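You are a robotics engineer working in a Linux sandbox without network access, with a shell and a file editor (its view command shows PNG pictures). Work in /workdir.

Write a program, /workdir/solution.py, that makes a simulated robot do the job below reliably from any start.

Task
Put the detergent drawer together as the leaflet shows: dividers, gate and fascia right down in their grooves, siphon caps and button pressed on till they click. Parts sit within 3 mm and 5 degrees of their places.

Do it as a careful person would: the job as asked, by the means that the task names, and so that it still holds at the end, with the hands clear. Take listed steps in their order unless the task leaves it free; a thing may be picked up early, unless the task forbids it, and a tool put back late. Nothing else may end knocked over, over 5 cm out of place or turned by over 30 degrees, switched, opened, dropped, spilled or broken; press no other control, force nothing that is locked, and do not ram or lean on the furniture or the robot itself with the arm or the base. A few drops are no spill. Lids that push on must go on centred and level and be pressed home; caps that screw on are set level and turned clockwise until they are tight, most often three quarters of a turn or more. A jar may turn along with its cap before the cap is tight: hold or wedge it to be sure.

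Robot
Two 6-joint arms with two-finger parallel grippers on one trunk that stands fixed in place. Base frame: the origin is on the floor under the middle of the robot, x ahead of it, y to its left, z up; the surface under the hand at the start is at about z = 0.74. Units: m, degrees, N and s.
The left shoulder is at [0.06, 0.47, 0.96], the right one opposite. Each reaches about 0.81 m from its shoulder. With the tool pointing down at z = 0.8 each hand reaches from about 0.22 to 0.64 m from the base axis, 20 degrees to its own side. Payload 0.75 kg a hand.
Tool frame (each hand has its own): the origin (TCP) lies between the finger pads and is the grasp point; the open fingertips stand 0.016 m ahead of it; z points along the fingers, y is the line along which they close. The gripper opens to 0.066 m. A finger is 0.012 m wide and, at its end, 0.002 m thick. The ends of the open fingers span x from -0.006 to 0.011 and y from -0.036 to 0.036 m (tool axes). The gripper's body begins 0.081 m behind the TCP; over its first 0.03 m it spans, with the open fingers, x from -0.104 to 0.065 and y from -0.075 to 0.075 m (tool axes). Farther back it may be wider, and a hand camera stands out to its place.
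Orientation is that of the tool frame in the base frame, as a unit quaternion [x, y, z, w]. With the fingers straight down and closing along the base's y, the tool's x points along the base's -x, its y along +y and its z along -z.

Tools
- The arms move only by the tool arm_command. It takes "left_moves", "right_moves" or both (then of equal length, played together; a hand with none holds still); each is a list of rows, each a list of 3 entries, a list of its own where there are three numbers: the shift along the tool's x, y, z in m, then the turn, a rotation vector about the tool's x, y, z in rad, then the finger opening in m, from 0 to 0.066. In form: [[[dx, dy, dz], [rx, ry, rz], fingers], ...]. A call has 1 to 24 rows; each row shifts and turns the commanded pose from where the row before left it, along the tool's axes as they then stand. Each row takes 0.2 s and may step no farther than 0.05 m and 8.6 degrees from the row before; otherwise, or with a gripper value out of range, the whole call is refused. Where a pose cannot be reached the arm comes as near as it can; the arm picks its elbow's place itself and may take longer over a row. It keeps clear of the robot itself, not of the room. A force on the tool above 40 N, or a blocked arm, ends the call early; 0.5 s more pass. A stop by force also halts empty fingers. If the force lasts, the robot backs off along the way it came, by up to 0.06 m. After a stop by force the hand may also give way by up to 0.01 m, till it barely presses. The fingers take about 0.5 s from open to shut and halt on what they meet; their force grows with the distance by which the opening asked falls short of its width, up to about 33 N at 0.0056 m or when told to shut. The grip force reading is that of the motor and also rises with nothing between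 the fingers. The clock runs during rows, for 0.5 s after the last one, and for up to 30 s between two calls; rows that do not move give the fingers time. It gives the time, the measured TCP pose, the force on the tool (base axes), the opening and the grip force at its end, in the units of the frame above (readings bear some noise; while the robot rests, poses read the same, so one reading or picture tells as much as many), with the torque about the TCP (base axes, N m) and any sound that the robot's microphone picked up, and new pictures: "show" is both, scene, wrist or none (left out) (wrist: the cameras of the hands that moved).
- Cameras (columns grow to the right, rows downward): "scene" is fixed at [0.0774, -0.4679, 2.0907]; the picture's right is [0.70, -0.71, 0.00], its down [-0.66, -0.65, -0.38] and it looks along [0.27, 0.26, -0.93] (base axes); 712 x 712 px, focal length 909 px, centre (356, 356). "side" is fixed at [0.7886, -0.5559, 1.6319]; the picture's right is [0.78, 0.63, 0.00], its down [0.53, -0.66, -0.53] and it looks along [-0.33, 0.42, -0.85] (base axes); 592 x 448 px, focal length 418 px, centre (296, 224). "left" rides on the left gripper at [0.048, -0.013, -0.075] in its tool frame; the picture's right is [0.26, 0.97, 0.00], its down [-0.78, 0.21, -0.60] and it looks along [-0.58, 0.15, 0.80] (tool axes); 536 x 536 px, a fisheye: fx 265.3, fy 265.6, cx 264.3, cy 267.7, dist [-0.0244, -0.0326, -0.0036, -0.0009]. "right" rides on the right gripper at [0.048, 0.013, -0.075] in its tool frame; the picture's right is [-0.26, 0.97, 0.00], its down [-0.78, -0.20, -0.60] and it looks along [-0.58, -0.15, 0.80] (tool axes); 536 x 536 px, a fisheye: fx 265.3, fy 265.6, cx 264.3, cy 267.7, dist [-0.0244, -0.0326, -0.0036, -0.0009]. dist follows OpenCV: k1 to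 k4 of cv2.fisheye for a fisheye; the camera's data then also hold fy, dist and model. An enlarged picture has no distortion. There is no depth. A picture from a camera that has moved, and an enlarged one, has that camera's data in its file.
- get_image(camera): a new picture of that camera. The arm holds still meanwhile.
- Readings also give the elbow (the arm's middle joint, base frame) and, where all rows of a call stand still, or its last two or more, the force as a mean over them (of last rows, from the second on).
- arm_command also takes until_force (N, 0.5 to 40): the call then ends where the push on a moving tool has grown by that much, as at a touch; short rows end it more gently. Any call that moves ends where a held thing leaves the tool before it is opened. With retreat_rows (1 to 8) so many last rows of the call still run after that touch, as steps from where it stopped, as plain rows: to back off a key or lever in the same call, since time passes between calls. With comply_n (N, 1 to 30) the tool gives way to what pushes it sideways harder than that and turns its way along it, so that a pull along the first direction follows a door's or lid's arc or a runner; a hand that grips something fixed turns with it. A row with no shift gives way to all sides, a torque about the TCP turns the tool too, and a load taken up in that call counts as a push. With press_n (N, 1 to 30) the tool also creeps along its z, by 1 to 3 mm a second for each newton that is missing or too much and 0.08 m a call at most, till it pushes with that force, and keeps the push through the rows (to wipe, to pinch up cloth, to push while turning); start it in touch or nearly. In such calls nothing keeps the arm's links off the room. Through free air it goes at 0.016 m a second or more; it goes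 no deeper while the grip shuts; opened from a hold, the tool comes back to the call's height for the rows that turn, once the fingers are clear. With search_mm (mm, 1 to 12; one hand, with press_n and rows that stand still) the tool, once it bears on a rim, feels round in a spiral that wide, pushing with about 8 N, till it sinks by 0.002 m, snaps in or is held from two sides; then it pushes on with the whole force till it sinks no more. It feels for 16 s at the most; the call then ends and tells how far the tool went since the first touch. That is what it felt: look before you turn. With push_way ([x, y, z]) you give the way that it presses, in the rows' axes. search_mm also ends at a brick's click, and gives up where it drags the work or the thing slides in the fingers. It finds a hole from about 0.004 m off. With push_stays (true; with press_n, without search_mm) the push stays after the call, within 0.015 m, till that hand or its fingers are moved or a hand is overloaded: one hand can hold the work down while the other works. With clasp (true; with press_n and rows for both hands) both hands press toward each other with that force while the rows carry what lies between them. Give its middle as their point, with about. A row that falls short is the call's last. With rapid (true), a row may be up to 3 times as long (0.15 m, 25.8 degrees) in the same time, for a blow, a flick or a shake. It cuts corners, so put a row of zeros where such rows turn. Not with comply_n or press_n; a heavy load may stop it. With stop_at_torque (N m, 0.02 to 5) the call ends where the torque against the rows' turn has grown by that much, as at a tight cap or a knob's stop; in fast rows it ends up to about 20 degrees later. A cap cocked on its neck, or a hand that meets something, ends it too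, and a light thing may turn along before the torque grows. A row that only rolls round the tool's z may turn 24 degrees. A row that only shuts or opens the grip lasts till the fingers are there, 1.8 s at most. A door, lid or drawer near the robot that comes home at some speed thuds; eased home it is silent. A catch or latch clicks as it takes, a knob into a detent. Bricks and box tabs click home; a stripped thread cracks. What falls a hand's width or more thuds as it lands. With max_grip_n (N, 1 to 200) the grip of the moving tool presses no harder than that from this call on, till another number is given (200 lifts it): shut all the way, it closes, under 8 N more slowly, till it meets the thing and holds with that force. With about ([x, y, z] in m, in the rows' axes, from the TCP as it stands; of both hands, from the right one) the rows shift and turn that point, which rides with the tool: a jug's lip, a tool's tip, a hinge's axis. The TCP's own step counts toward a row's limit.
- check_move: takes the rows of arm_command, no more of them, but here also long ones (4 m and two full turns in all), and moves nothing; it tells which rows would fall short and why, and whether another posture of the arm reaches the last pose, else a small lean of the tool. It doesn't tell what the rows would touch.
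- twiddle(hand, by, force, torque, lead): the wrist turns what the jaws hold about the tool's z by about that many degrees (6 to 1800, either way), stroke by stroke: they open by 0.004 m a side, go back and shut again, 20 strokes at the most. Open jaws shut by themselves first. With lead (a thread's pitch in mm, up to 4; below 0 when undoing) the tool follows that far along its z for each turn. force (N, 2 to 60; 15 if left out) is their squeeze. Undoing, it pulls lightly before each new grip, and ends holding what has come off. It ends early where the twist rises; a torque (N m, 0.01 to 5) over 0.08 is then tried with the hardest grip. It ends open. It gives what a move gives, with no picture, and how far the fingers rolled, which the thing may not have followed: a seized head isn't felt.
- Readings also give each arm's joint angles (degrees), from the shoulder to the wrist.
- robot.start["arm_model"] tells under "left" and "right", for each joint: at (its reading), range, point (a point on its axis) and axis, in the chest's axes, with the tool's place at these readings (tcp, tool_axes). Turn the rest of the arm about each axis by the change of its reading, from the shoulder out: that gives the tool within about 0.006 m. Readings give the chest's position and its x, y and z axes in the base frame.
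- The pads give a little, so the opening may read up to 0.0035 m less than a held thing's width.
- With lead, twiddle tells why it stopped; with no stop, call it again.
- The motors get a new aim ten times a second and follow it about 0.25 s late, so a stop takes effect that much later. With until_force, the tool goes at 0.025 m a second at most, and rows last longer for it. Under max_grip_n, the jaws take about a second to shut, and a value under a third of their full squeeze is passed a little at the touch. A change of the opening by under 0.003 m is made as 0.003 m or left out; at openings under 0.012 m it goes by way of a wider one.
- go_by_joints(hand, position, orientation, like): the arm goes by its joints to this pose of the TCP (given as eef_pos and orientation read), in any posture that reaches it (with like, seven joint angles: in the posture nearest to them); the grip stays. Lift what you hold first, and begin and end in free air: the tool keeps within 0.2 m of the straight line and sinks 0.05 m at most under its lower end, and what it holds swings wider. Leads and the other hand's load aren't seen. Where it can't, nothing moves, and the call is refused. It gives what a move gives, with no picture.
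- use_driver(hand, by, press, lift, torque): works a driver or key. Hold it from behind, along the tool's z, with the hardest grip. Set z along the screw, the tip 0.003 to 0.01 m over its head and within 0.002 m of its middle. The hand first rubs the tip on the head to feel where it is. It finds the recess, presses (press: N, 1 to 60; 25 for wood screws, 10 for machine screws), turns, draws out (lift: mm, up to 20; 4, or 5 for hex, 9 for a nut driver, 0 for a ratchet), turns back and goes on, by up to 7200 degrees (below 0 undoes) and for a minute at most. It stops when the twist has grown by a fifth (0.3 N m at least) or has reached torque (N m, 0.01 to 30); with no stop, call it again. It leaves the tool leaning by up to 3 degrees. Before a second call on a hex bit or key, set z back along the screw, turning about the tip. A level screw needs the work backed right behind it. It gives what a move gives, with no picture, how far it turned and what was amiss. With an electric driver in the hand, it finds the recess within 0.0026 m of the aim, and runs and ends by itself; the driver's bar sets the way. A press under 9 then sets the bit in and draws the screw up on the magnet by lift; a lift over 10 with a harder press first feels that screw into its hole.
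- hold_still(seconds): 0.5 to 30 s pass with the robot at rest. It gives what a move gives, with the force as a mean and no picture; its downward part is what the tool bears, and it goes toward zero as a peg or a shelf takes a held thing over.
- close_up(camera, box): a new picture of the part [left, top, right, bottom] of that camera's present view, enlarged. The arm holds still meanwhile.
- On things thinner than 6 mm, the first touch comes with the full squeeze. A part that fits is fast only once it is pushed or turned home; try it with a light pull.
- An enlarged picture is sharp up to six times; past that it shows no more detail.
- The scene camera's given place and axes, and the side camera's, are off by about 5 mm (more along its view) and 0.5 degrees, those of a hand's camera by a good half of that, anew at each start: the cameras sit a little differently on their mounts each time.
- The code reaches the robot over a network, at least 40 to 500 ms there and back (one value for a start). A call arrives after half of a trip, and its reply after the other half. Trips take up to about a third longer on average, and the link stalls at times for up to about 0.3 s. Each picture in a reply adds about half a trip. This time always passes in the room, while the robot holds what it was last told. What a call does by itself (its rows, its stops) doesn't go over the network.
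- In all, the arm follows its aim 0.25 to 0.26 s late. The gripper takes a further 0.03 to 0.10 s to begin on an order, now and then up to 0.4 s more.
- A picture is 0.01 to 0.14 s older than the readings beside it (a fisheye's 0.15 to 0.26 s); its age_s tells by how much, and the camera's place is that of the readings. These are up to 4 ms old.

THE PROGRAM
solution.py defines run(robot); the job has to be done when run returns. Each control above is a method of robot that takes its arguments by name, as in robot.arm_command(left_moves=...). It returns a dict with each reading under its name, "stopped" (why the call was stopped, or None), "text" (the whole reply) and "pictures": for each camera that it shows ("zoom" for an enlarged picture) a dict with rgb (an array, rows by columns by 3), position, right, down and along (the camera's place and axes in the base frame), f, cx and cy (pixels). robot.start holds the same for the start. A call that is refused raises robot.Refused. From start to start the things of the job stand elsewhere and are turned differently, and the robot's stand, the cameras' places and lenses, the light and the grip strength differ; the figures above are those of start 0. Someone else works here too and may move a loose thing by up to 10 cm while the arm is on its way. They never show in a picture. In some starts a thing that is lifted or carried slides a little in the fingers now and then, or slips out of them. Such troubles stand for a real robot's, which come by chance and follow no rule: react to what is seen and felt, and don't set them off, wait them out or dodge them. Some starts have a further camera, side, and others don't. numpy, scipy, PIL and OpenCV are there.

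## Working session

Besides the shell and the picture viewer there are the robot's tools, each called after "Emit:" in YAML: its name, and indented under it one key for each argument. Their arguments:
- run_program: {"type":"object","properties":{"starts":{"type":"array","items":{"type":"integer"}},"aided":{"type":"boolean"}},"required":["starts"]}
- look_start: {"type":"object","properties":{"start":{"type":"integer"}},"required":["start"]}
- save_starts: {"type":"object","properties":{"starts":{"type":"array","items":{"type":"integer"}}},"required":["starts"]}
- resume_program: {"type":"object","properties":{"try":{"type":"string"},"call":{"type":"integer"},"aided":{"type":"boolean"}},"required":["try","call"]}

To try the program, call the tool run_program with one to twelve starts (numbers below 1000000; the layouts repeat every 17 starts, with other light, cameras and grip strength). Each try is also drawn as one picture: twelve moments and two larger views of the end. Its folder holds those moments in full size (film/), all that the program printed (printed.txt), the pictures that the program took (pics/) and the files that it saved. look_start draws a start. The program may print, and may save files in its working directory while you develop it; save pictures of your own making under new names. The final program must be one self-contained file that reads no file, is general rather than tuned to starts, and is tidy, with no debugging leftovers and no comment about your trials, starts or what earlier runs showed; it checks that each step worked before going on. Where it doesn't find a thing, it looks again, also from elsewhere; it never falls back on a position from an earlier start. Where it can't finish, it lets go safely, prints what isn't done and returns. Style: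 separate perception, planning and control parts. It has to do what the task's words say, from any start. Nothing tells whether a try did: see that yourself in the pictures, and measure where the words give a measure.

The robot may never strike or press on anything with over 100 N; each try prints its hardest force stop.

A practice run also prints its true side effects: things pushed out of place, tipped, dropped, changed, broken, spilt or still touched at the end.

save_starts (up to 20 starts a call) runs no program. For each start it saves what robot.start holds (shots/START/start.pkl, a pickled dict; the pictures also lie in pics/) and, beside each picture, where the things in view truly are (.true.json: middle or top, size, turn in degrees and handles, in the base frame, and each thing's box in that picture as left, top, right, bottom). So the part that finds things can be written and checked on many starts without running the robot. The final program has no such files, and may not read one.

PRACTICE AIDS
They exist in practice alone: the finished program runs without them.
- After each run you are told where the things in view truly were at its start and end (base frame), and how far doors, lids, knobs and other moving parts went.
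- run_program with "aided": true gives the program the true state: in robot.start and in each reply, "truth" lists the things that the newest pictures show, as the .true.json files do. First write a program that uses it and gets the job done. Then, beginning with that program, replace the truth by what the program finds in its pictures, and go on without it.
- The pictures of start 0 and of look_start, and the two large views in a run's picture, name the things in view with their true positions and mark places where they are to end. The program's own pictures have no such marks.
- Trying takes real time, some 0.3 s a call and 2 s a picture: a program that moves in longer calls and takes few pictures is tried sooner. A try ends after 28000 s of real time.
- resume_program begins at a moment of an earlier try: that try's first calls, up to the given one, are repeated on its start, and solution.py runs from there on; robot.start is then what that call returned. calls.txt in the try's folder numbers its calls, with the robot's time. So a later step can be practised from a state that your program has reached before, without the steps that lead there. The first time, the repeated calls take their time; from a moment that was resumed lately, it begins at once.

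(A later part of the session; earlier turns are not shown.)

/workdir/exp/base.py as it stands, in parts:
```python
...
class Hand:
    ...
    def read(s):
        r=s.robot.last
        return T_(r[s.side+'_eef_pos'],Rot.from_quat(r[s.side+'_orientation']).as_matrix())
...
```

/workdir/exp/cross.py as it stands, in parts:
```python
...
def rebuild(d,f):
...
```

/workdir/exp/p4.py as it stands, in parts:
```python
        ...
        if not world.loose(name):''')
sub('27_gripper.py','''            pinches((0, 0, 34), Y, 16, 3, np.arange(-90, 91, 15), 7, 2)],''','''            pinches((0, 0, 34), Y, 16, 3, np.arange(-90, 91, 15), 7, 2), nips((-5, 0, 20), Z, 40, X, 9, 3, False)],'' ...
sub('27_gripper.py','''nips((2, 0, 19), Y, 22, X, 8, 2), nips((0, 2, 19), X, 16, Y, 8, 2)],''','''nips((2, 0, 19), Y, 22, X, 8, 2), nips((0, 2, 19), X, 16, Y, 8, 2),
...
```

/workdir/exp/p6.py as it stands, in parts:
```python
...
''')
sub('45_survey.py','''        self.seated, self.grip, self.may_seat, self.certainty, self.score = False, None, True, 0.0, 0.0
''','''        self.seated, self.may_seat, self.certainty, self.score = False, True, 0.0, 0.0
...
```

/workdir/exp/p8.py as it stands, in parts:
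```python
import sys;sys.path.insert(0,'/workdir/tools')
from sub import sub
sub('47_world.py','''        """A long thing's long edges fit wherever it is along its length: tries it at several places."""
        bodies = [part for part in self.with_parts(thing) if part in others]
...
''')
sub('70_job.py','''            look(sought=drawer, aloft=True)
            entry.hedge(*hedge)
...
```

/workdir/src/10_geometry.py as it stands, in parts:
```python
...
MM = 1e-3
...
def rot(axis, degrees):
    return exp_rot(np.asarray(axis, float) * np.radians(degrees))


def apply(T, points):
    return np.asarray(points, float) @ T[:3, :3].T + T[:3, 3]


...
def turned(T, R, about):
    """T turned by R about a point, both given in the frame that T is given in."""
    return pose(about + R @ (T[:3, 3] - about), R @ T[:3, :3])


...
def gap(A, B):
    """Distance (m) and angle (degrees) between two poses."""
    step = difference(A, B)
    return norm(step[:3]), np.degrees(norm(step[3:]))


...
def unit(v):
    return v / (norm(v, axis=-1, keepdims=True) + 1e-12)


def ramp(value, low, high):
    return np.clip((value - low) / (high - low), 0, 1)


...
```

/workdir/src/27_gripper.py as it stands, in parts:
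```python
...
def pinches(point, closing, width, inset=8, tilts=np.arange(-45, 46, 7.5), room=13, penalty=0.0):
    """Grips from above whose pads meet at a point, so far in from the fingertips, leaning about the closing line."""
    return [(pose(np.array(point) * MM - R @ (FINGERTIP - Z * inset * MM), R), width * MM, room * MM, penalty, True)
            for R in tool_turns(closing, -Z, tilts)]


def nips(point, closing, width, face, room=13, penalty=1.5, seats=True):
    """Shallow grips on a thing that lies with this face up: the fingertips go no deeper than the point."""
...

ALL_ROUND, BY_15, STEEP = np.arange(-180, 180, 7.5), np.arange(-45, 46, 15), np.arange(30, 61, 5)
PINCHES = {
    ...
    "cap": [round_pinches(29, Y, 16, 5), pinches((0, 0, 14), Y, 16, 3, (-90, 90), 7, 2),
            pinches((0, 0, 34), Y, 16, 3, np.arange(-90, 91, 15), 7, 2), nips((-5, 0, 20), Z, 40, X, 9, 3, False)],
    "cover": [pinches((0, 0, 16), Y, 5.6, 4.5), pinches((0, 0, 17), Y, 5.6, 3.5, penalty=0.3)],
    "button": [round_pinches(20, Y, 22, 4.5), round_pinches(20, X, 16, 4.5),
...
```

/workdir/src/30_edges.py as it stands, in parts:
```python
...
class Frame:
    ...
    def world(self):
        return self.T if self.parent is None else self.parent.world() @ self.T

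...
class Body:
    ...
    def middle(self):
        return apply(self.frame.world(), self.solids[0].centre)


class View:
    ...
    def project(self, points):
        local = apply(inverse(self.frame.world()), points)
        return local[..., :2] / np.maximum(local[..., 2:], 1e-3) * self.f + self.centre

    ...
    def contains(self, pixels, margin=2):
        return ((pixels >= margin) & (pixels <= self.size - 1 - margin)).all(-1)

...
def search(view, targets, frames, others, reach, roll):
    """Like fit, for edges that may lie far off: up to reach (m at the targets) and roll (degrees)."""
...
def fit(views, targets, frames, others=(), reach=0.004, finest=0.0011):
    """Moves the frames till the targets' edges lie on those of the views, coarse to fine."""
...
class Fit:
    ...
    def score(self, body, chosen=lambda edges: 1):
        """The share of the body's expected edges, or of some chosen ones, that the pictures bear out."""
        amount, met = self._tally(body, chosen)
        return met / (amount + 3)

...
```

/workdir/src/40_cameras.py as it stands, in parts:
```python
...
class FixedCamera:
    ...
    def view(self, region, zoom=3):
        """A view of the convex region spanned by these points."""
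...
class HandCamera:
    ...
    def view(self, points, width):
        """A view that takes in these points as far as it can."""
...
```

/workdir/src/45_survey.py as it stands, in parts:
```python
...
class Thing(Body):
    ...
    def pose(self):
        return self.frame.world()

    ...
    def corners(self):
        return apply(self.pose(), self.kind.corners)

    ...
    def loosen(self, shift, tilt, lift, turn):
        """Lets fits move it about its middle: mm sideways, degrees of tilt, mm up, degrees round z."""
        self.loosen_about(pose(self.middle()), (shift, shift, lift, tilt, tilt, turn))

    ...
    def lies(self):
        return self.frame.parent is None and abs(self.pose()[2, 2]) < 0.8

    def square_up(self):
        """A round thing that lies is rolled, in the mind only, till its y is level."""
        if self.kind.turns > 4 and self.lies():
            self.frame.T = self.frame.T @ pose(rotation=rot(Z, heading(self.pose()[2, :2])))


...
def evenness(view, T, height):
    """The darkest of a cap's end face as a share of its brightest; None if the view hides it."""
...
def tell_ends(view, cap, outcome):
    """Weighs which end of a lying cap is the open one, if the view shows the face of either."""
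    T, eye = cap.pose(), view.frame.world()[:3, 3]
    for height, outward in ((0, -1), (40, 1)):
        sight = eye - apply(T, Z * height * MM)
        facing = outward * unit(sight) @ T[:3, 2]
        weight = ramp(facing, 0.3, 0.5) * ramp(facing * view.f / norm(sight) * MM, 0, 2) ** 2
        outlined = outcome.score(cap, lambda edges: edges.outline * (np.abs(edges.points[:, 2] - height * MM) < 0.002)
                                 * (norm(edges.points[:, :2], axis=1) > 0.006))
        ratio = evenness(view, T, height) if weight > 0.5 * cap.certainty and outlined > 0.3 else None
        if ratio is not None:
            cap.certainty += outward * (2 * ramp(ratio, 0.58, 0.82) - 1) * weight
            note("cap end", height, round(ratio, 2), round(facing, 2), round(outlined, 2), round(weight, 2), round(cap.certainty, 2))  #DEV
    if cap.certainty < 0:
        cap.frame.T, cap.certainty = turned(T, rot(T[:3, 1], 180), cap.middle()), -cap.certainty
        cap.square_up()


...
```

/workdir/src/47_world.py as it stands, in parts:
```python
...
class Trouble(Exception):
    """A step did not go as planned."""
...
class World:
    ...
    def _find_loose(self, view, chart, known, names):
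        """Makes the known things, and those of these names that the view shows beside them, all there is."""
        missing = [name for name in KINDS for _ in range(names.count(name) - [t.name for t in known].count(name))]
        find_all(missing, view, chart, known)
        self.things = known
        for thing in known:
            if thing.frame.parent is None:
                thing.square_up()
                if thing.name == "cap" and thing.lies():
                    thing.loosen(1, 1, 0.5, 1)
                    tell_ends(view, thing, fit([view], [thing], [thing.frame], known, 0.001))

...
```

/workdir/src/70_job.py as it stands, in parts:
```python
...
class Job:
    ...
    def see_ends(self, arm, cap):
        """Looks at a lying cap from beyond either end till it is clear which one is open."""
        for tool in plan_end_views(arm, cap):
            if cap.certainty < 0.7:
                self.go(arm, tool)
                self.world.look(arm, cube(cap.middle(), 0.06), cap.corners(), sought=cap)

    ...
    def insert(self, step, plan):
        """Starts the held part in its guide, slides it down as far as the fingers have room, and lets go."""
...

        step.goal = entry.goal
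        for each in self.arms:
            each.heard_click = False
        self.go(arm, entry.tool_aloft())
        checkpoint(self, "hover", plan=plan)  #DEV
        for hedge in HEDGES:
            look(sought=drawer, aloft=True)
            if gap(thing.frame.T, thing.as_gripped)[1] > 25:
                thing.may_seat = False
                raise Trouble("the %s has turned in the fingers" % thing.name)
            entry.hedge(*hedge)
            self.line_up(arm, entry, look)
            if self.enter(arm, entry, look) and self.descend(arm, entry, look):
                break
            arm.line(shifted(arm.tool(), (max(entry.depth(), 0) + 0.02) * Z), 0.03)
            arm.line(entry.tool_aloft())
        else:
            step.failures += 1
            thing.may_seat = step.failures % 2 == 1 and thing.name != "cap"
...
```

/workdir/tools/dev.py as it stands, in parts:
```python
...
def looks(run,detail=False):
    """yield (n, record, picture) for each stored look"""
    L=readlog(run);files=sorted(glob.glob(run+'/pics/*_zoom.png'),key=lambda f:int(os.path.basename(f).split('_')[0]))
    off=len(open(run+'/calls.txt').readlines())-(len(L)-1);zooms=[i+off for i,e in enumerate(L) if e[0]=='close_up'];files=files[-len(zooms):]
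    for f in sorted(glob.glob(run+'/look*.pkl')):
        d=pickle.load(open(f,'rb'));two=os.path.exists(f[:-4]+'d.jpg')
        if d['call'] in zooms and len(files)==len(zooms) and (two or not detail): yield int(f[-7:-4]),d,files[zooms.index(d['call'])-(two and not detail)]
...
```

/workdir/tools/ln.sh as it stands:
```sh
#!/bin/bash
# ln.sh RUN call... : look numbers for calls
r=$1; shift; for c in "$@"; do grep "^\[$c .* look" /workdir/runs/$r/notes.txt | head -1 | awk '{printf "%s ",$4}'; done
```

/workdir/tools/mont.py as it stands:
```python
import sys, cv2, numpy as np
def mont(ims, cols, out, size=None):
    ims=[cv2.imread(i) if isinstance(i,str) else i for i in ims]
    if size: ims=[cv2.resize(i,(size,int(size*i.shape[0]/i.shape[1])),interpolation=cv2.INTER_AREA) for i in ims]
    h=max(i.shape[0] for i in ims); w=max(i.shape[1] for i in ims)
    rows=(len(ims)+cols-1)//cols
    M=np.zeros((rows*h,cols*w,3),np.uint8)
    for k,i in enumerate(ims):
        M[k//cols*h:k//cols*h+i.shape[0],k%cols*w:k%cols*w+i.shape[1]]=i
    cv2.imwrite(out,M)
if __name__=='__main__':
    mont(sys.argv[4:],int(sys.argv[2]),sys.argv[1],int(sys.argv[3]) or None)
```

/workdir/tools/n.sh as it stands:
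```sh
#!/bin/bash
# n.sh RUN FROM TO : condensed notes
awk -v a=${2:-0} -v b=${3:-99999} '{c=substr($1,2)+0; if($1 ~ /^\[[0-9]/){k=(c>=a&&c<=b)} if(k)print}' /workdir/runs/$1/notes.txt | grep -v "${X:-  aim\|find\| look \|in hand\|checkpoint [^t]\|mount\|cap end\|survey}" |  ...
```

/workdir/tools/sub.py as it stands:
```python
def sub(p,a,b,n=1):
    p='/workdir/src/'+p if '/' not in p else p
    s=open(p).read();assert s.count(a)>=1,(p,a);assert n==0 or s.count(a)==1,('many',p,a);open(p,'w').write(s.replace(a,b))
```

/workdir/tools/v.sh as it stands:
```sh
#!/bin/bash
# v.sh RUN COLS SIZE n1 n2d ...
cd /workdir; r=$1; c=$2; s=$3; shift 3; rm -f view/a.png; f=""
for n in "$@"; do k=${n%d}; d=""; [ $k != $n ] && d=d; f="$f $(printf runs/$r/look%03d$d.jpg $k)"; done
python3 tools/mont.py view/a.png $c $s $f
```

View /workdir/view/a.png

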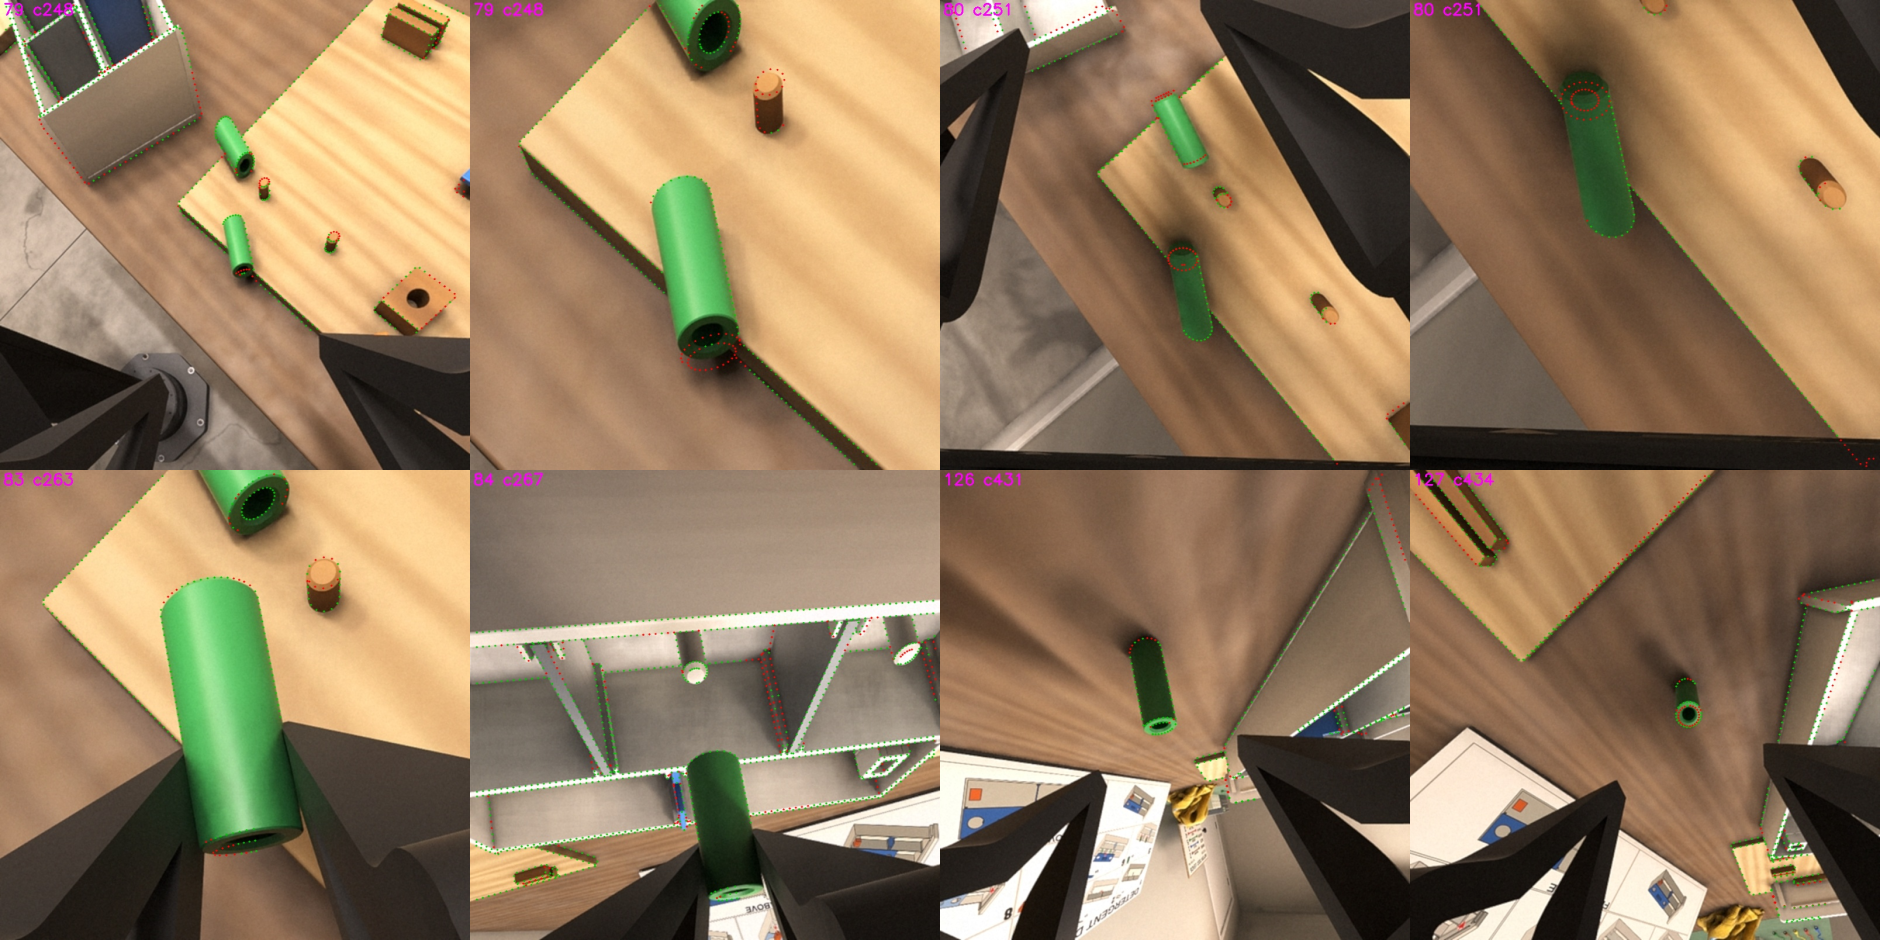

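```bash
cd /workdir && grep -n "cap\|class Kind" -A0 src/25_shapes.py | head -20; sed -n '/^class Kind/,/^def /p' src/25_shapes.py | head -50; sed -n '/^def tone_match/,/^class\|^def [a-s]/p' src/30_edges.py | head -30; cat > exp/ends.py <<'EOF'
import sys,re;sys.path.insert(0,'tools');sys.path.insert(0,'exp')
from cross import *
np.set_printoptions(precision=1,suppress=True,linewidth=200)
for run in sys.argv[1:]:
    Dt={n:f for n,d,f in looks('runs/'+run,True)};out=[];last=None
    for n,d,f in looks('runs/'+run):
        C=[x for x in d['things'] if x[0]=='cap' and not x[3]]
        if not C: continue
        tool,v,th,D=rebuild(d,Dt.get(n,f))
        for cap in [t for t in th if t.name=='cap' and not t.seated]:
            T,eye=cap.pose(),v.frame.world()[:3,3]
            if norm(eye-cap.middle())>.25: continue
            kind='H' if cap.held else 'L' if cap.lies() else 'S'
            if kind=='H' and last=='H': continue
            if cap.held or not any(t.held for t in th): last=kind
            cap.loosen(.01,.01,.01,.01);o=fit([v],[cap],[cap.frame],th,.001,.001)
            for height,outward in ((0,-1),(40,1)):
                sight=eye-apply(T,Z*height*MM);facing=outward*unit(sight)@T[:3,2]
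                w=ramp(facing,.3,.5)*ramp(facing*v.f/norm(sight)*MM,0,2)**2
                if w<.1: continue
                ol=o.score(cap,lambda e:e.outline*(np.abs(e.points[:,2]-height*MM)<.002)*(norm(e.points[:,:2],axis=1)>.006))
                r=evenness(v,T,height)
                if v.contains(v.project(apply(T,Z*height*MM)[None]))[0]: out.append('%d%s%s:%s/o%.1f/w%.1f'%(n,kind,'c' if height else 'o','-' if r is None else '%.2f'%r,ol,w))
    print(run,' '.join(out),flush=True)
EOF
export OMP_NUM_THREADS=1 OPENBLAS_NUM_THREADS=1; (python3 exp/ends.py 037_start62 037_start57 037_start52 037_start58  > exp/o1.txt 2>&1 &); python3 exp/ends.py 037_start60 037_start61 037_start67 036_start49 > exp/o2.txt 2>&1; sleep 15; cat exp/o1.txt exp/o2.txt
```

```text
91:class Kind:
--
121:    "cap": Kind(solids("green", lathe([(8, 0), (8, 38.5), (6.5, 40)]))
--
169:            Step("cap", (1, 28, 6), 0, 28, 19, [Approach(6)], clicks=True),
170:            Step("cap", (75, 28, 6), 0, 28, 19, [Approach(6)], clicks=True),
class Kind:
    """A shape, the ways it can rest, and the turns about z that leave it the same."""

    def __init__(self, shape, rests=(), turns=1, stands=True):
        self.solids, self.tone, self.turns = shape, shape[0].tone, turns
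        self.corners = np.concatenate([solid.corners for solid in shape])
        self.corners = self.corners[ConvexHull(self.corners).vertices]
        self.centre = (self.corners.min(0) + self.corners.max(0)) / 2
        self.radius = norm(self.corners - self.centre, axis=1).max()
        self.top = self.corners[self.corners[:, 2] > self.corners[:, 2].max() - 1e-4].mean(0)
        mixtures = np.random.default_rng(0).dirichlet(np.full(len(self.corners), 1.5 / len(self.corners)), 500)
        self.skin = np.vstack([self.corners, mixtures @ self.corners])
        self.rests = [np.eye(3)] + [rot(axis, 90) for axis in rests]
        self.steady = self.rests[0 if stands else 1:]
        self.twins = np.array([pose(rotation=rot(Z, 360 * k / turns)) for k in range(turns)])

    def resting(self, R, x, y, floor):
        """The pose, turned by R, with the middle over (x, y) and the lowest corner on the floor."""
        middle = R @ self.centre
        return pose((x - middle[0], y - middle[1], floor - (self.corners @ R[2]).min()), R)


KINDS = {
    "leaflet": Kind(solids("white", box((-210, 210), (-96, -95), (0,)) + box((-210, 210), (52, 53), (265,)))),
    "drawer": Kind(drawer_shape()),
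    "divider board": Kind(divider_board_shape()),
    "siphon board": Kind(siphon_board_shape()),
    "cover": Kind(cover_shape(), (), 2),
    "gate": Kind(solids("blue", box((-26.5, 26.5), (-1.5, 1.5), (0, 40)), box((-11, 11), (-1.5, 1.5), (40, 54))),
                 (X,), 2, stands=False),
    "cap": Kind(solids("green", lathe([(8, 0), (8, 38.5), (6.5, 40)]))
                + solids("hole", lathe([(4.5, -0.05), (4.5, 0.5)])), (Y,), 24),
    "button": Kind(button_shape(), (Y, X), 2, stands=False),
    "fascia": Kind(fascia_shape(), (Y, -Y)),
    "long divider": Kind(long_divider_shape(), (X, -X)),
    "short divider": Kind(solids("grey", box((-26.5, 26.5), (-1.5, 1.5), (0, 44))), (X,), 2, stands=False),
}
FURNITURE = ("drawer", "siphon board", "divider board", "leaflet")


class Approach:
    """How a part comes at its guide (drawer's axes).

    A plate has hardly any play, so it comes tilted: its low corner enters with room to spare,
    and a slanting descent by depth takes that corner home before the other one enters. With a
    twist, the part's lower edge shears along the drawer's rim and squares the two up.
    """

    def __init__(self, depth, low=(0, 0), tilt=0.0, twist=0.0, aside=(0, 0), slant=(0, 0), play=(0.7, 0.7)):
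        self.depth, self.play, self.tilt, self.twist = depth * MM, np.array(play) * MM, tilt, twist
def tone_match(tone, colours, lenient=True):
    """How well colours (..., 3) suit the tones of their rows, from 0 to 1; glare washes them out."""
    r, g, b = np.moveaxis(colours + 6.0, -1, 0)
    blue = ramp(b / r, 1.05, 1.4)
    green = ramp(g / np.maximum(r, b), 1.08, 1.3)
    orange = ramp(r / g, 1.5, 1.8) * ramp(r / b, 2.4, 3.2)
    plain = 1 - np.maximum(np.maximum(blue, green), orange)
    pale = ramp(b / r, 0.55, 0.75)
    glare = lenient * ramp(colours.max(-1), 205, 230)
    by_tone = {"blue": np.maximum(blue, glare * ramp(b / r, 0.98, 1.08)),
               "green": np.maximum(green, glare * ramp(g / np.maximum(r, b), 1.0, 1.1)),
               "orange": np.maximum(orange, glare * ramp(r / b, 1.05, 1.3)),
               "grey": plain * pale,
               "white": plain * (0.3 + 0.7 * pale) * ramp(g, 35, 70),
               "wood": plain * (1 - ramp(b / r, 0.72, 0.9))}
    match = np.ones(r.shape)
    for name, value in by_tone.items():
        rows = tone == TONE[name]
        match[rows] = value[rows]
    return match


class Edges:
037_start62 24Lc:0.89/o0.5/w0.1 78Lo:0.93/o0.1/w1.0 79Lc:-/o0.0/w0.4 80Lo:0.60/o0.1/w0.7 81Lo:0.11/o0.4/w0.2 82Lo:0.11/o0.4/w0.2 83Lo:0.20/o0.2/w1.0 127Sc:0.10/o0.6/w0.6 128Sc:0.09/o0.6/w1.0 129Sc:0.11/o0.7/w1.0 130Hc:0.15/o0.5/w1.0 173Sc:0.10/o0.7/w0.6 174Sc:0.08/o0.6/w0.6 175Sc:0.10/o0.7/w1.0 176Sc:0.12/o0.6/w1.0 177Hc:0.13/o0.7/w1.0 221Sc:0.11/o0.7/w0.7 222Sc:0.07/o0.6/w0.6 223Sc:0.08/o0.6/w1.0 224Sc:0.10/o0.7/w1.0 225Hc:0.11/o0.6/w1.0 267Sc:0.09/o0.6/w0.6 268Sc:0.14/o0.7/w0.5 269Sc:0.13/o0.7/w1.0 270Sc:0.12/o0.7/w1.0 271Hc:0.16/o0.6/w1.0 313Sc:0.10/o0.6/w0.6
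037_start57 4Lc:-/o0.0/w0.1 109Lc:0.90/o0.5/w0.8 123Lo:0.54/o0.5/w1.0
037_start52 89Lc:0.87/o0.6/w0.8 89Lc:0.94/o0.6/w0.6 90Lc:0.92/o0.6/w0.5 91Lc:0.92/o0.6/w0.4 92Lc:0.94/o0.7/w1.0 109Hc:0.83/o0.4/w0.2
037_start58 66Lc:0.89/o0.6/w1.0 80Lc:-/o0.0/w0.2 86Lc:-/o0.0/w1.0 89Lo:0.68/o0.2/w0.8 90Lo:0.32/o0.2/w0.2 94Lc:0.44/o0.6/w0.2 101Hc:0.93/o0.7/w0.5 105Lo:0.20/o0.6/w1.0
037_start60 47Lc:0.91/o0.4/w1.0 50Hc:0.98/o0.8/w0.3
037_start61 49Lo:0.22/o0.3/w0.1 49Sc:0.93/o0.7/w0.6 50Sc:0.85/o0.7/w0.8 51Sc:0.82/o0.7/w0.7 52Hc:0.65/o0.5/w1.0 63Lo:0.35/o0.6/w0.6
037_start67 49Lc:0.33/o0.4/w1.0 51Lo:0.39/o0.4/w0.4 52Lc:-/o0.0/w1.0 53Lo:0.49/o0.3/w0.4 54Lc:0.88/o0.5/w1.0 70Hc:0.97/o0.8/w0.9
036_start49 53Lc:0.90/o0.6/w1.0 67Lc:0.90/o0.6/w1.0 70Hc:0.96/o0.8/w0.2 74Lo:0.53/o0.4/w0.1 75Lo:0.43/o0.4/w0.2 76Lo:0.44/o0.0/w0.1 80Hc:0.92/o0.7/w0.2
```

```bash
cd /workdir && cat > exp/p9.py <<'EOF'
import sys;sys.path.insert(0,'/workdir/tools')
from sub import sub
sub('45_survey.py','''    """Weighs which end of a lying cap is the open one, if the view shows the face of either."""
    T, eye = cap.pose(), view.frame.world()[:3, 3]
''','''    """Weighs which end of a loose cap is the open one, if the view shows the face of either."""
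    T, eye = cap.pose(), view.frame.world()[:3, 3]
    holed, whole = (0.58, 0.82) if cap.lies() else (0.25, 0.55)
''')
sub('45_survey.py','''(2 * ramp(ratio, 0.58, 0.82) - 1)''','''(2 * ramp(ratio, holed, whole) - 1)''')
sub('45_survey.py','''        cap.frame.T, cap.certainty = turned(T, rot(T[:3, 1], 180), cap.middle()), -cap.certainty
        cap.square_up()
''','''        cap.frame.T, cap.certainty = cap.frame.T @ END_FOR_END, -cap.certainty
        if cap.held:
            cap.grip, cap.as_gripped, cap.may_seat = END_FOR_END @ cap.grip, cap.as_gripped @ END_FOR_END, False
        cap.square_up()
''')
sub('27_gripper.py','''ALL_ROUND, BY_15, STEEP =''','''END_FOR_END = pose((0, 0, 0.04), rot(Y, 180))
ALL_ROUND, BY_15, STEEP =''')
sub('27_gripper.py','''            pinches((0, 0, 34), Y, 16, 3, np.arange(-90, 91, 15), 7, 2), nips((-5, 0, 20), Z, 40, X, 9, 3, False)],
''','''            pinches((0, 0, 34), Y, 16, 3, np.arange(-90, 91, 15), 7, 2), nips((-5, 0, 20), Z, 40, X, 9, 3, False),
            [(END_FOR_END @ T, width, room, 3, False) for T, width, room, *_ in pinches((0, 0, 29), Y, 16, 5, BY_15)]],
''')
sub('47_world.py','''            if thing.name == "cap" and thing.lies():
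                tell_ends(views[-1], thing, outcome)
''','''            if thing.name == "cap" and not thing.seated and (aloft or not thing.held):
                tell_ends(views[-1], thing, outcome)
''')
sub('70_job.py','''cap.corners(), sought=cap)''','''cap.corners(), sought=cap, doubted=True)''')
sub('70_job.py','''            if gap(thing.frame.T, thing.as_gripped)[1] > 25:
                thing.may_seat = False
                raise Trouble("the %s has turned in the fingers" % thing.name)
''','''            thing.may_seat &= gap(thing.frame.T, thing.as_gripped)[1] < 25
            if not thing.may_seat:
                raise Trouble("the %s is not the right way round in the fingers" % thing.name)
''')
EOF
python3 exp/p9.py; grep -n "certainty" src/*.py | cut -c1-160; grep -n checkpoint runs/037_start62/notes.txt | head -20 | tail -12;  X=none tools/n.sh 037_start67 540 620 | cut -c1-170 | grep -v " aim \|find\| look " | head -70
```

```text
src/35_calibration.py:55:    def uncertainty(self):
src/35_calibration.py:61:        A, prior = self._basis(self.q), self.uncertainty()
src/45_survey.py:11:        self.seated, self.may_seat, self.certainty, self.score = False, True, 0.0, 0.0
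src/45_survey.py:286:    poses = [T] if thing.certainty > 0.01 else [T, turned(T, rot(Z, 180), middle)]
src/45_survey.py:318:        ratio = evenness(view, T, height) if weight > 0.5 * cap.certainty and outlined > 0.3 else None
src/45_survey.py:320:            cap.certainty += outward * (2 * ramp(ratio, holed, whole) - 1) * weight
src/45_survey.py:321:            note("cap end", height, round(ratio, 2), round(facing, 2), round(outlined, 2), round(weight, 2), round(cap.certainty, 2))  #DEV
src/45_survey.py:322:    if cap.certainty < 0:
src/45_survey.py:323:        cap.frame.T, cap.certainty = cap.frame.T @ END_FOR_END, -cap.certainty
src/47_world.py:123:        tool, doubt = arm.frame, arm.calibration.uncertainty()
src/70_job.py:62:            if cap.certainty < 0.7:
130:[129 282s] checkpoint released
141:[141 304s] checkpoint done short divider
152:[158 347s] checkpoint hover
251:[236 468s] checkpoint released
254:[237 468s] checkpoint done gate
271:[265 536s] checkpoint hover
404:[411 739s] checkpoint trouble
434:[449 828s] checkpoint hover
568:[597 1029s] checkpoint trouble
595:[636 1106s] checkpoint hover
724:[779 1295s] checkpoint trouble
751:[819 1377s] checkpoint hover
[540 1088s] heights [31.56 33.32 40.58 33.3 28.8 5.55]
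[540 1088s] off seat fascia 0.8 [-0.14 -0.05 9.89] 10.328
[544 1097s] pressed 6 0.0 [ 1.29 -2. -6.52] [-0.15 0.18 7.36]
[548 1101s] heights [31.34 34.97 40.34 34.25 31.32 13.5 ]
[548 1101s] off seat fascia 0.78 [-0.12 -0.08 9.71] 10.237
[551 1106s] heights [31.6 33.87 38.94 34.69 30.54 -2.83]
[551 1106s] off seat fascia 0.76 [-0.17 -0. 10.21] 10.564
[556 1117s] pressed 6 0.0 [ 0.57 -0.84 -7.97] [-0.29 0.23 7.47]
[560 1121s] heights [32.69 35.49 40.84 35.86 32.54 6.41]
[560 1121s] off seat fascia 0.79 [-0.07 -0.05 9.75] 10.094
[563 1126s] heights [31.16 33.04 39.54 33.3 29.12 11.33]
[563 1126s] off seat fascia 0.77 [-0.16 -0.06 9.78] 10.192
[567 1134s] pressed 6 0.0 [ 0.88 -1.32 -7.39] [-0.12 -0.03 7.41]
[570 1139s] TROUBLE the fascia is not right down
[570 1139s] checkpoint trouble
[586 1148s] survey [('drawer', (0.55)), ('long divider', (0.41)), ('cover', (0.54)), ('gate', (0.7)), ('cap', 0.0), ('cap', 0.0), ('button', 0.0), ('fascia', (0.78)), ('s
[589 1166s] off seat fascia 0.55 [-0.37 -0.01 3.26] 3.924
[593 1175s] pressed 6 0.0 [ 0.3 -0.97 -0.69] [ 0.13 -0.74 8.33]
[597 1179s] off seat fascia 0.48 [-0.3 -0.08 4.75] 5.271
[600 1184s] off seat fascia 0.5 [-0.25 -0.14 5.1 ] 5.799
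[604 1193s] pressed 6 0.0 [ 1.14 -1.44 -2.63] [-1.4 1.32 7.48]
[608 1198s] off seat fascia 0.46 [-0.29 -0.05 4.49] 4.987
[619 1208s] survey [('drawer', (0.58)), ('long divider', (0.39)), ('cover', (0.72)), ('gate', (0.59)), ('cap', 0.0), ('cap', 0.0), ('button', (0.46)), ('fascia', (0.46)),
```

```bash
cd /workdir && X=none tools/n.sh 037_start67 440 540 | cut -c1-150 | grep -v " aim \|find\| look \|in hand \[0\. 0\." | head -70; sed -n '/^class Approach/,$p' src/25_shapes.py; sed -n '/^def fascia_shape/,/^def /p' src/25_shapes.py
```

```text
[440 911s] off seat button 0.42 [-0.28 0.11 2.13] 2.208
[444 921s] SOUND ['heard: snap']
[444 921s] pressed 9 0.0 [ 1.7 1.63 -6.81] [ 0.16 0.19 10.05]
[448 925s] off seat button 0.36 [-0.23 0.07 0.97] 1.022
[448 925s] checkpoint done button
[448 925s] next fascia -1.7 -1.7 best -1.7
[452 941s] take fascia left -1.64 lean 16.0 [-6. 5.03 69.97] 0.012 0.013
[459 953s] gripped [ 0.51 0.38 -0.68] 0.011
[462 956s] slid in hand [ 0.48 -0.11 3.28]
[464 966s] checkpoint hover
[466 966s] slid in hand [0.76 0.01 1.88]
[466 966s] rel [-1.76 -1.23 29.64 -0.64 -1.61 39.42] 30.9
[469 970s] rel [-5.57 -5.69 7.41 -3.79 -6.12 17.75] 3.0
[473 975s] rel [-3.02 -4.26 3.28 -2.01 -4.55 11.72] 1.1
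[476 979s] rel [ 0.27 1.06 -12.83 0.54 0.73 -3.8 ] 9.9
[476 979s] down 0.000
[479 985s] rel [ -0.21 1. -39.42 -0.46 0.99 -37.62] 45.7
[481 990s] checkpoint released
[482 990s] heights [ 31.92 36.83 40.62 7.63 -12.7 -19.47]
[482 990s] off seat fascia 0.73 [0.21 0.05 8.95] 9.828
[485 996s] heights [ 28.68 30.78 29.58 1.89 -12.34 -17.2 ]
[485 996s] off seat fascia 0.82 [ 0.06 0.07 11.58] 12.197
[489 1005s] pressed 6 0.0 [ 0.68 -1.13 -8.09] [-0.82 0.66 7.07]
[493 1009s] heights [ 28.96 31.19 34.23 -10.04 -14.2 -16.85]
[493 1009s] off seat fascia 0.8 [-0.02 0.21 12.01] 12.858
[496 1014s] heights [ 27.68 29.17 32.94 -10.07 -14.89 -15.72]
[496 1014s] off seat fascia 0.79 [-0.03 0.15 12.13] 13.015
[500 1023s] pressed 6 0.0 [ 0.66 -0.72 -8.61] [-0.29 0.14 7.26]
[504 1027s] heights [ 27.32 30.34 34.87 -6.22 -14.57 -15.7 ]
[504 1027s] off seat fascia 0.79 [-0.03 0.15 11.7 ] 12.492
[507 1032s] heights [ 28.16 31.42 32.04 -10.68 -15.68 -15.58]
[507 1032s] off seat fascia 0.78 [-0.01 0.17 12.26] 13.233
[512 1043s] pressed 6 0.0 [ 0.98 -1.48 -8.88] [-1.01 0.84 6.76]
[515 1048s] TROUBLE the fascia is not right down
[515 1048s] checkpoint trouble
[526 1056s] survey [('drawer', (0.53)), ('long divider', (0.39)), ('cover', (0.65)), ('gate', (0.68)), ('cap', 0.0), ('cap', 0.0), ('button', 0.0), ('
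[529 1070s] heights [34.25 37.43 42.41 35.96 28.8 -3.49]
[529 1070s] off seat fascia 0.81 [-0.08 -0.13 9.32] 9.729
[533 1079s] pressed 6 0.0 [ 0.55 -1.71 -5.68] [-0.19 0.14 7.6 ]
[537 1083s] heights [33.04 34.14 40.03 33.26 30.7 9.65]
[537 1083s] off seat fascia 0.78 [-0.08 -0.08 9.23] 9.706
[540 1088s] heights [31.56 33.32 40.58 33.3 28.8 5.55]
[540 1088s] off seat fascia 0.8 [-0.14 -0.05 9.89] 10.328
class Approach:
    """How a part comes at its guide (drawer's axes).

    A plate has hardly any play, so it comes tilted: its low corner enters with room to spare,
    and a slanting descent by depth takes that corner home before the other one enters. With a
    twist, the part's lower edge shears along the drawer's rim and squares the two up.
    """

    def __init__(self, depth, low=(0, 0), tilt=0.0, twist=0.0, aside=(0, 0), slant=(0, 0), play=(0.7, 0.7)):
        self.depth, self.play, self.tilt, self.twist = depth * MM, np.array(play) * MM, tilt, twist
        self.low, self.aside, self.way = np.r_[low, 0] * MM, np.r_[aside, 0] * MM, unit(np.r_[slant, -1.0])

    def start(self, T):
        """The part's pose as its low corner reaches the guide; T is that of a straight descent."""
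        R = rot(Z, self.twist) @ rot(unit(np.cross(Z, self.low)), self.tilt)
        return shifted(turned(T, R, T[:3, 3] + self.low), self.aside)


class Step:
    """One step of the leaflet: a part, its seat in the drawer, and the approaches to choose from.

    entry is how high over its seat the part meets its guide, release how high it may be let go.
    """

    def __init__(self, name, seat, yaw, entry, release, approaches, clicks=False):
        self.name, self.seat, self.clicks = name, flat_pose(*np.array(seat) * MM, yaw), clicks
        self.entry, self.release, self.rests_at, self.approaches = entry * MM, release * MM, 0.002 * clicks, approaches
        self.thing, self.goal, self.failures, self.done = None, None, 0, False


def leaflet_steps():
    def across(name, x, side):
        return Step(name, (x, 28.25 * side, 4), 90, 44, 30, [
            Approach(7.5, (0, 26.5 * end), 5, 0, (0, -2.5 * end), (0, 0.8 * end), (0.6, 1.1)) for end in (-1, 1)])

    return [Step("long divider", (0, 0, 4), 0, 44, 30, [
                Approach(9.5, (111.5, 0), 1.6, aside=(-2.3, 0), slant=(0.65, 0), play=(1.2, 0.75))]),
            across("short divider", -36, 1), across("short divider", 38, 1), across("gate", -10, -1),
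            Step("cap", (1, 28, 6), 0, 28, 19, [Approach(6)], clicks=True),
            Step("cap", (75, 28, 6), 0, 28, 19, [Approach(6)], clicks=True),
            Step("cover", (38, 28.25, 42), 0, 6, 2, [Approach(4, (60, 0), play=(1.0, 1.1))]),
            Step("button", (99, -28, 32), 0, 12, 5, [Approach(5)], clicks=True),
            Step("fascia", (-115.25, 0, 0), 0, 48, 30, [
                Approach(13, (0, 63 * end), 4, 0.5 * end, (-1.9, 2.3 * end), (0.5, -0.52 * end), (0.5, 0.8))
                for end in (-1, 1)])]
def fascia_shape():
    """The slab with its finger recess lies at x < 0, the channels for the drawer at x > 0."""
    arc = np.linspace(0, np.pi / 2, 5)

    def rounded(ends, xs):
        return [(x, s * (69 + 6 * np.cos(a)), 35 + t * (29 + 6 * np.sin(a)))
                for x in xs for s in ends for t in (-1, 1) for a in arc]

    front = (-12, -4)
    pieces = [rounded((-1, 1), (-4, 0)), box(front, (-42, 42), (0, 14)), box(front, (-42, 42), (36, 70)),
              box((0, 2.8), (-50, 50), (48, 51))]
    for s in (-1, 1):
        pieces += [rounded((s,), front) + box(front, (42 * s,), (0, 70)),
                   box((0, 7), (63.3 * s, 67 * s), (0, 47)), box((3.5, 7), (58.4 * s, 63.3 * s), (0, 47))]
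    return solids("white", *pieces)


def cover_shape():
```

```bash
cd /workdir && tools/ln.sh 037_start67 473 476 479 482 493 529 551 589 608; rm -f view/a.png; python3 - <<'EOF'
import subprocess
n=subprocess.run('tools/ln.sh 037_start67 476 479 482 493 551 608',shell=True,capture_output=True,text=True).stdout.split()
print(n);subprocess.run('tools/v.sh 037_start67 3 620 '+' '.join(n),shell=True)
EOF
```

```text
129 130 131 132 135 141 147 152 157 ['130', '131', '132', '135', '147', '157']
```

View /workdir/view/a.png

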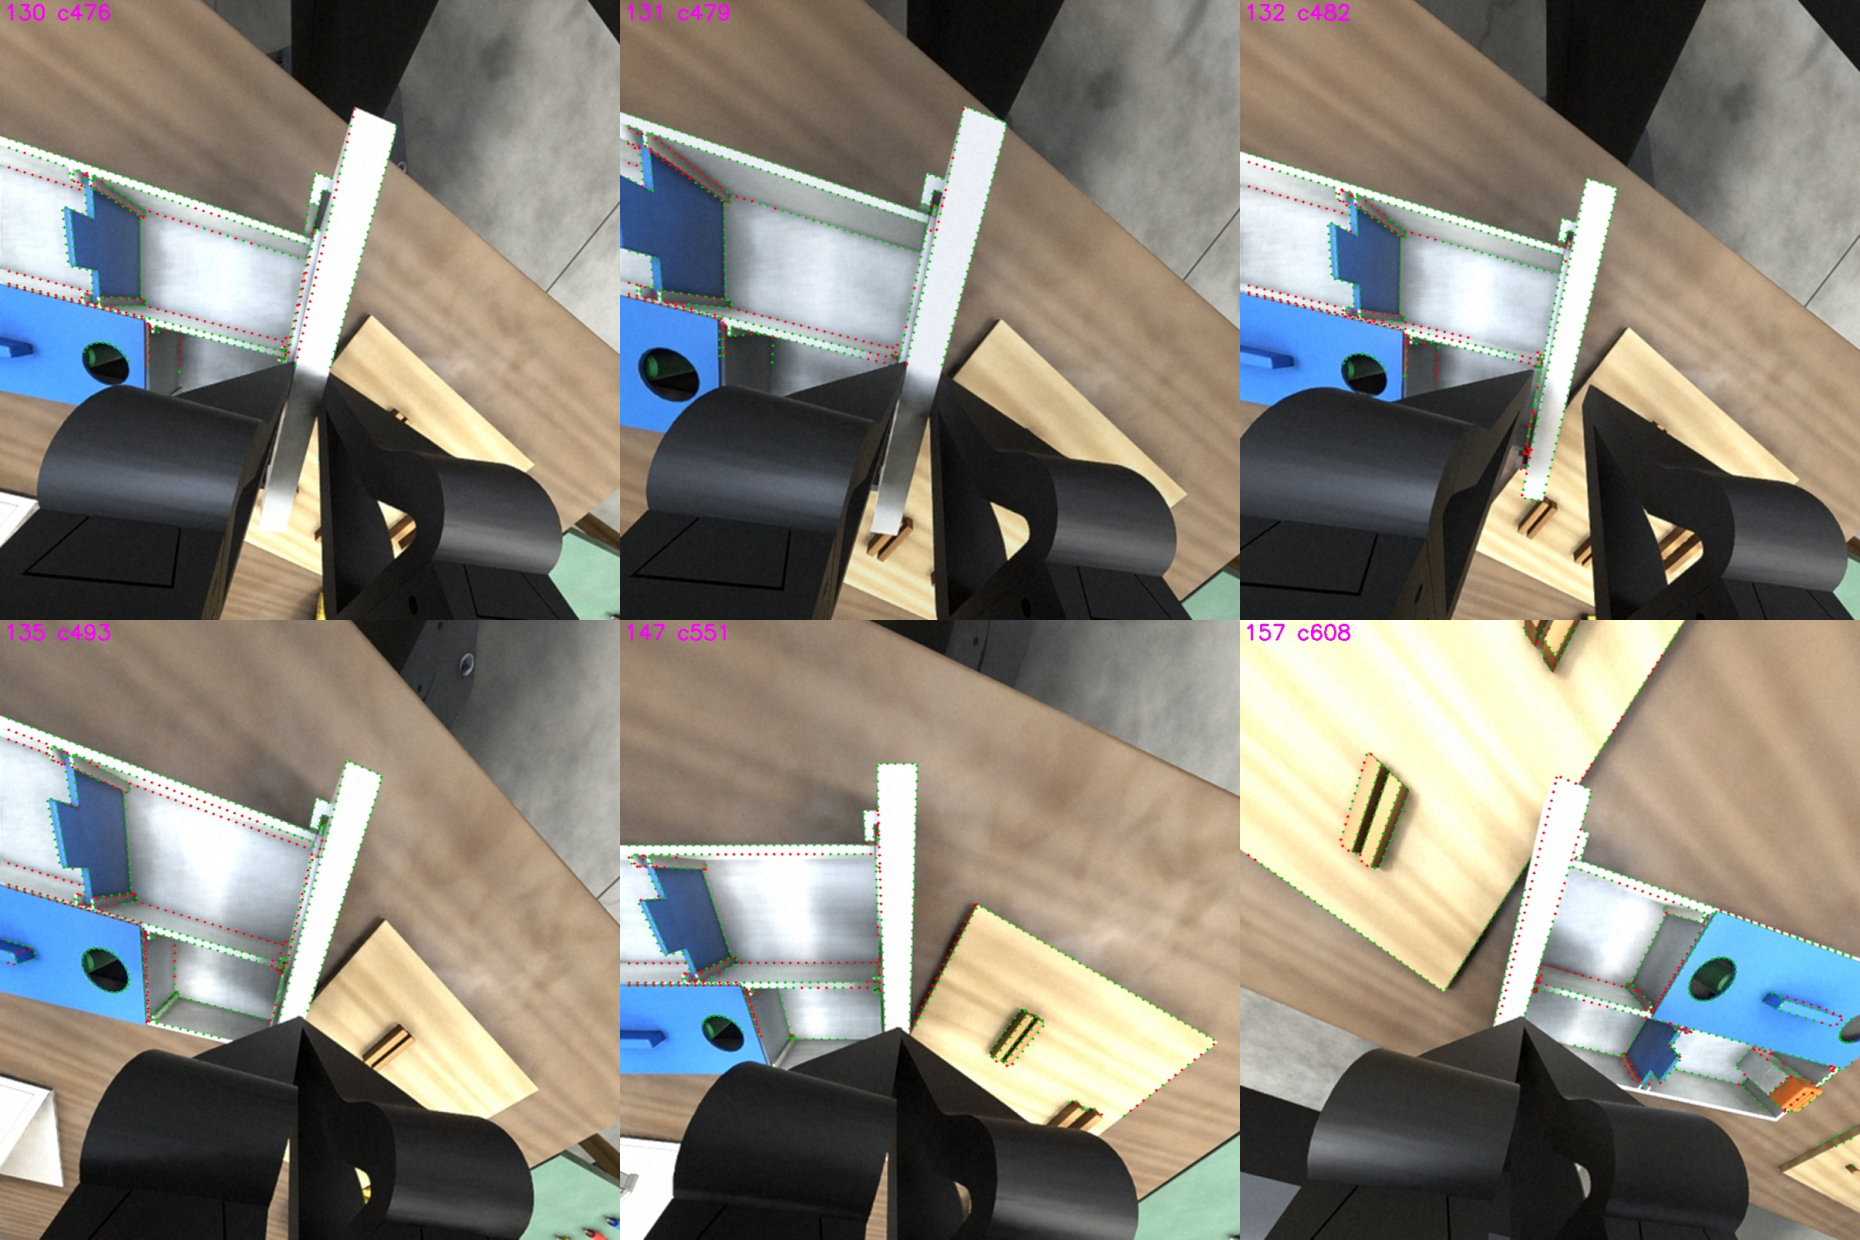

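```bash
cd /workdir && grep -n "TROUBLE\|find .*board\|gripped" runs/037_start67/notes.txt | head -14 | cut -c1-150; grep -h "find .*board" runs/03[567]*/notes.txt | awk '{print $NF}' | sort -n | head -12 | tr '\n' ' '; cat > exp/touch.py <<'EOF'
import sys,re,glob,numpy as np
for run in sorted(sum([glob.glob('runs/%s*'%a) for a in sys.argv[1:]],[])):
    L=open(run+'/notes.txt').read().splitlines();out=[];off=None
    for l in L:
        if 'off seat' in l:
            m=re.search(r'off seat ([a-z ]+) ([\d.]+) \[(.*)\] (\S+)',l);off=(m.group(1),float(m.group(3).split()[2]))
        if 'pressed 6' in l:
            z=float(re.search(r'pressed 6 \S+ \[(.*?)\]',l).group(1).split()[2]);out.append('%s %.1f/%.1f'%(off[0][:2],off[1],z))
    print(run[5:],' '.join(out))
EOF
python3 exp/touch.py 035 036 037; grep -n "aim\|pressed" runs/037_start60/notes.txt | grep -B2 "pressed 6" | head -20 | cut -c1-140
```

```text
4:[21 19s] find siphon board 0.51
5:[21 19s] find divider board 0.29
6:[21 19s] find divider board 0.24
26:[32 60s] gripped [ 0.36 -0.58  0.06] 0.0019
60:[61 129s] gripped [ 0.52  0.1  -0.33] 0.0026
71:[81 181s] gripped [-0.06 -0.1  -1.76] 0.0
72:[82 182s] TROUBLE the fingers missed the short divider
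74:[93 191s] find siphon board 0.53
75:[93 191s] find divider board 0.25
93:[105 231s] gripped [-0.58  0.32 -0.38] 0.0019
124:[132 280s] gripped [-0.88  1.14 -0.17] 0.0019
159:[161 336s] gripped [-0.    0.16 -0.64] 0.0019
201:[208 431s] gripped [0.81 1.11 1.16] 0.015
242:[256 525s] gripped [-0.54 -0.06 -0.63] 0.015
0.18 0.24 0.25 0.29 0.29 0.29 0.29 0.29 0.3 0.31 0.31 0.34 035_start1 
035_start10 fa 3.3/-7.7
035_start11 
035_start12 fa 5.7/-9.8
035_start13 fa 2.9/-4.7
035_start14 ga 0.7/-6.0 co -0.1/-4.6 fa 3.4/-5.5
035_start15 ga 0.3/-4.1
035_start16 
035_start4 co -0.2/-3.1 fa 3.4/-7.3
035_start6 
036_start34 co 0.1/-3.1
036_start36 ga -0.1/-3.7 fa 2.0/-4.3
036_start37 fa 2.3/-6.7
036_start39 
036_start40 
036_start42 ga -1.4/-3.8 co 0.3/-4.1 fa 3.1/-6.5
036_start49 co -0.2/-4.3 fa 4.4/-5.5
036_start50 
037_start52 fa 2.7/-6.6
037_start55 
037_start57 fa 3.2/-6.3
037_start58 fa 4.8/-8.8
037_start60 co -0.4/-2.4
037_start61 co 0.4/-5.1 fa 3.3/-6.7
037_start62 sh 0.9/-6.8
037_start67 fa 11.6/-8.1 fa 12.1/-8.6 fa 12.3/-8.9 fa 9.3/-5.7 fa 9.9/-6.5 fa 10.2/-8.0 fa 9.8/-7.4 fa 3.3/-0.7 fa 5.1/-2.6
313:[334 660s]   aim [ 0.71 -0.22 -0.18 -0.01 -0.02 -0.08] [-0.3  0.8  1.9]
315:[336 663s]   aim [ 0.18 -0.44  0.47  0.28 -0.11 -0.07] [-0.7 -0.6  2.8]
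316:[337 665s] pressed 6 6.0 [ 0.97  1.52 -2.43] [-0.24 -0.53  8.2 ]
```

```bash
cd /workdir && grep "find .*board" runs/03[4567]*/notes.txt | awk '$NF<0.4' | sed 's/runs.//;s/.notes.txt//' | head -30; cat exp/sv.py | head -40; rm -f view/a.png; ls runs/037_start67/pics | head -12
```

```text
034_start3:[20 20s] find divider board 0.3
034_start9:[283 545s] find divider board 0.35
035_start10:[22 20s] find siphon board 0.38
035_start10:[22 20s] find divider board 0.39
035_start11:[19 19s] find siphon board 0.38
035_start12:[21 18s] find divider board 0.34
035_start15:[21 17s] find siphon board 0.38
035_start15:[21 17s] find siphon board 0.39
036_start42:[22 18s] find siphon board 0.35
036_start42:[22 18s] find siphon board 0.38
036_start50:[22 23s] find siphon board 0.39
036_start50:[22 23s] find divider board 0.29
036_start50:[22 23s] find divider board 0.34
037_start58:[19 18s] find divider board 0.3
037_start58:[19 18s] find divider board 0.18
037_start58:[472 889s] find divider board 0.31
037_start58:[472 889s] find divider board 0.34
037_start58:[737 1322s] find divider board 0.31
037_start58:[737 1322s] find divider board 0.35
037_start61:[23 20s] find divider board 0.38
037_start62:[421 748s] find divider board 0.37
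037_start62:[613 1036s] find divider board 0.37
037_start62:[795 1303s] find divider board 0.37
037_start62:[968 1570s] find divider board 0.37
037_start62:[1149 1856s] find divider board 0.37
037_start62:[1168 1895s] find divider board 0.37
037_start67:[21 19s] find divider board 0.29
037_start67:[21 19s] find divider board 0.24
037_start67:[93 191s] find divider board 0.25
037_start67:[526 1056s] find divider board 0.29
import sys,time;sys.path.insert(0,'tools')
from dev import *
G=load_src();globals().update(G)
tiles=[]
for run in sys.argv[1:]:
    r=Replay(run,0);w=World(r);t=time.time()
    keep={};vv=w.camera.view
    def view(*a): keep['v']=vv(*a);return keep['v']
    w.camera.view=view
    try: w.survey([s.name for s in leaflet_steps()])
    except Trouble as e: print(run,e);continue
    print(run[5:],len(w.things),' '.join('%s:%.2f'%(t.name[:5],t.score) for t in w.things),w.edge,round(time.time()-t))
    v=keep['v'];im=np.clip(v.rgb[:,:,::-1],0,255).astype(np.uint8).copy()
    for t in w.things:
        for s in t.solids: cv2.polylines(im,[cv2.convexHull(np.round(v.project(apply(t.pose(),s.corners))).astype(np.int32))],True,(255,0,255),1,cv2.LINE_AA)
    px=v.project(np.vstack([t.corners() for t in w.things if t.name!='leaflet']));a,b=np.maximum(px.min(0)-40,0).astype(int),(px.max(0)+40).astype(int)
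    cv2.imwrite('view/sv_%s.jpg'%run[5:],im[a[1]:b[1],a[0]:b[0]])
000_left.json
000_left.png
000_right.json
000_right.png
000_scene.json
000_scene.png
000_side.json
000_side.png
003_zoom.json
003_zoom.png
005_zoom.json
005_zoom.png
```

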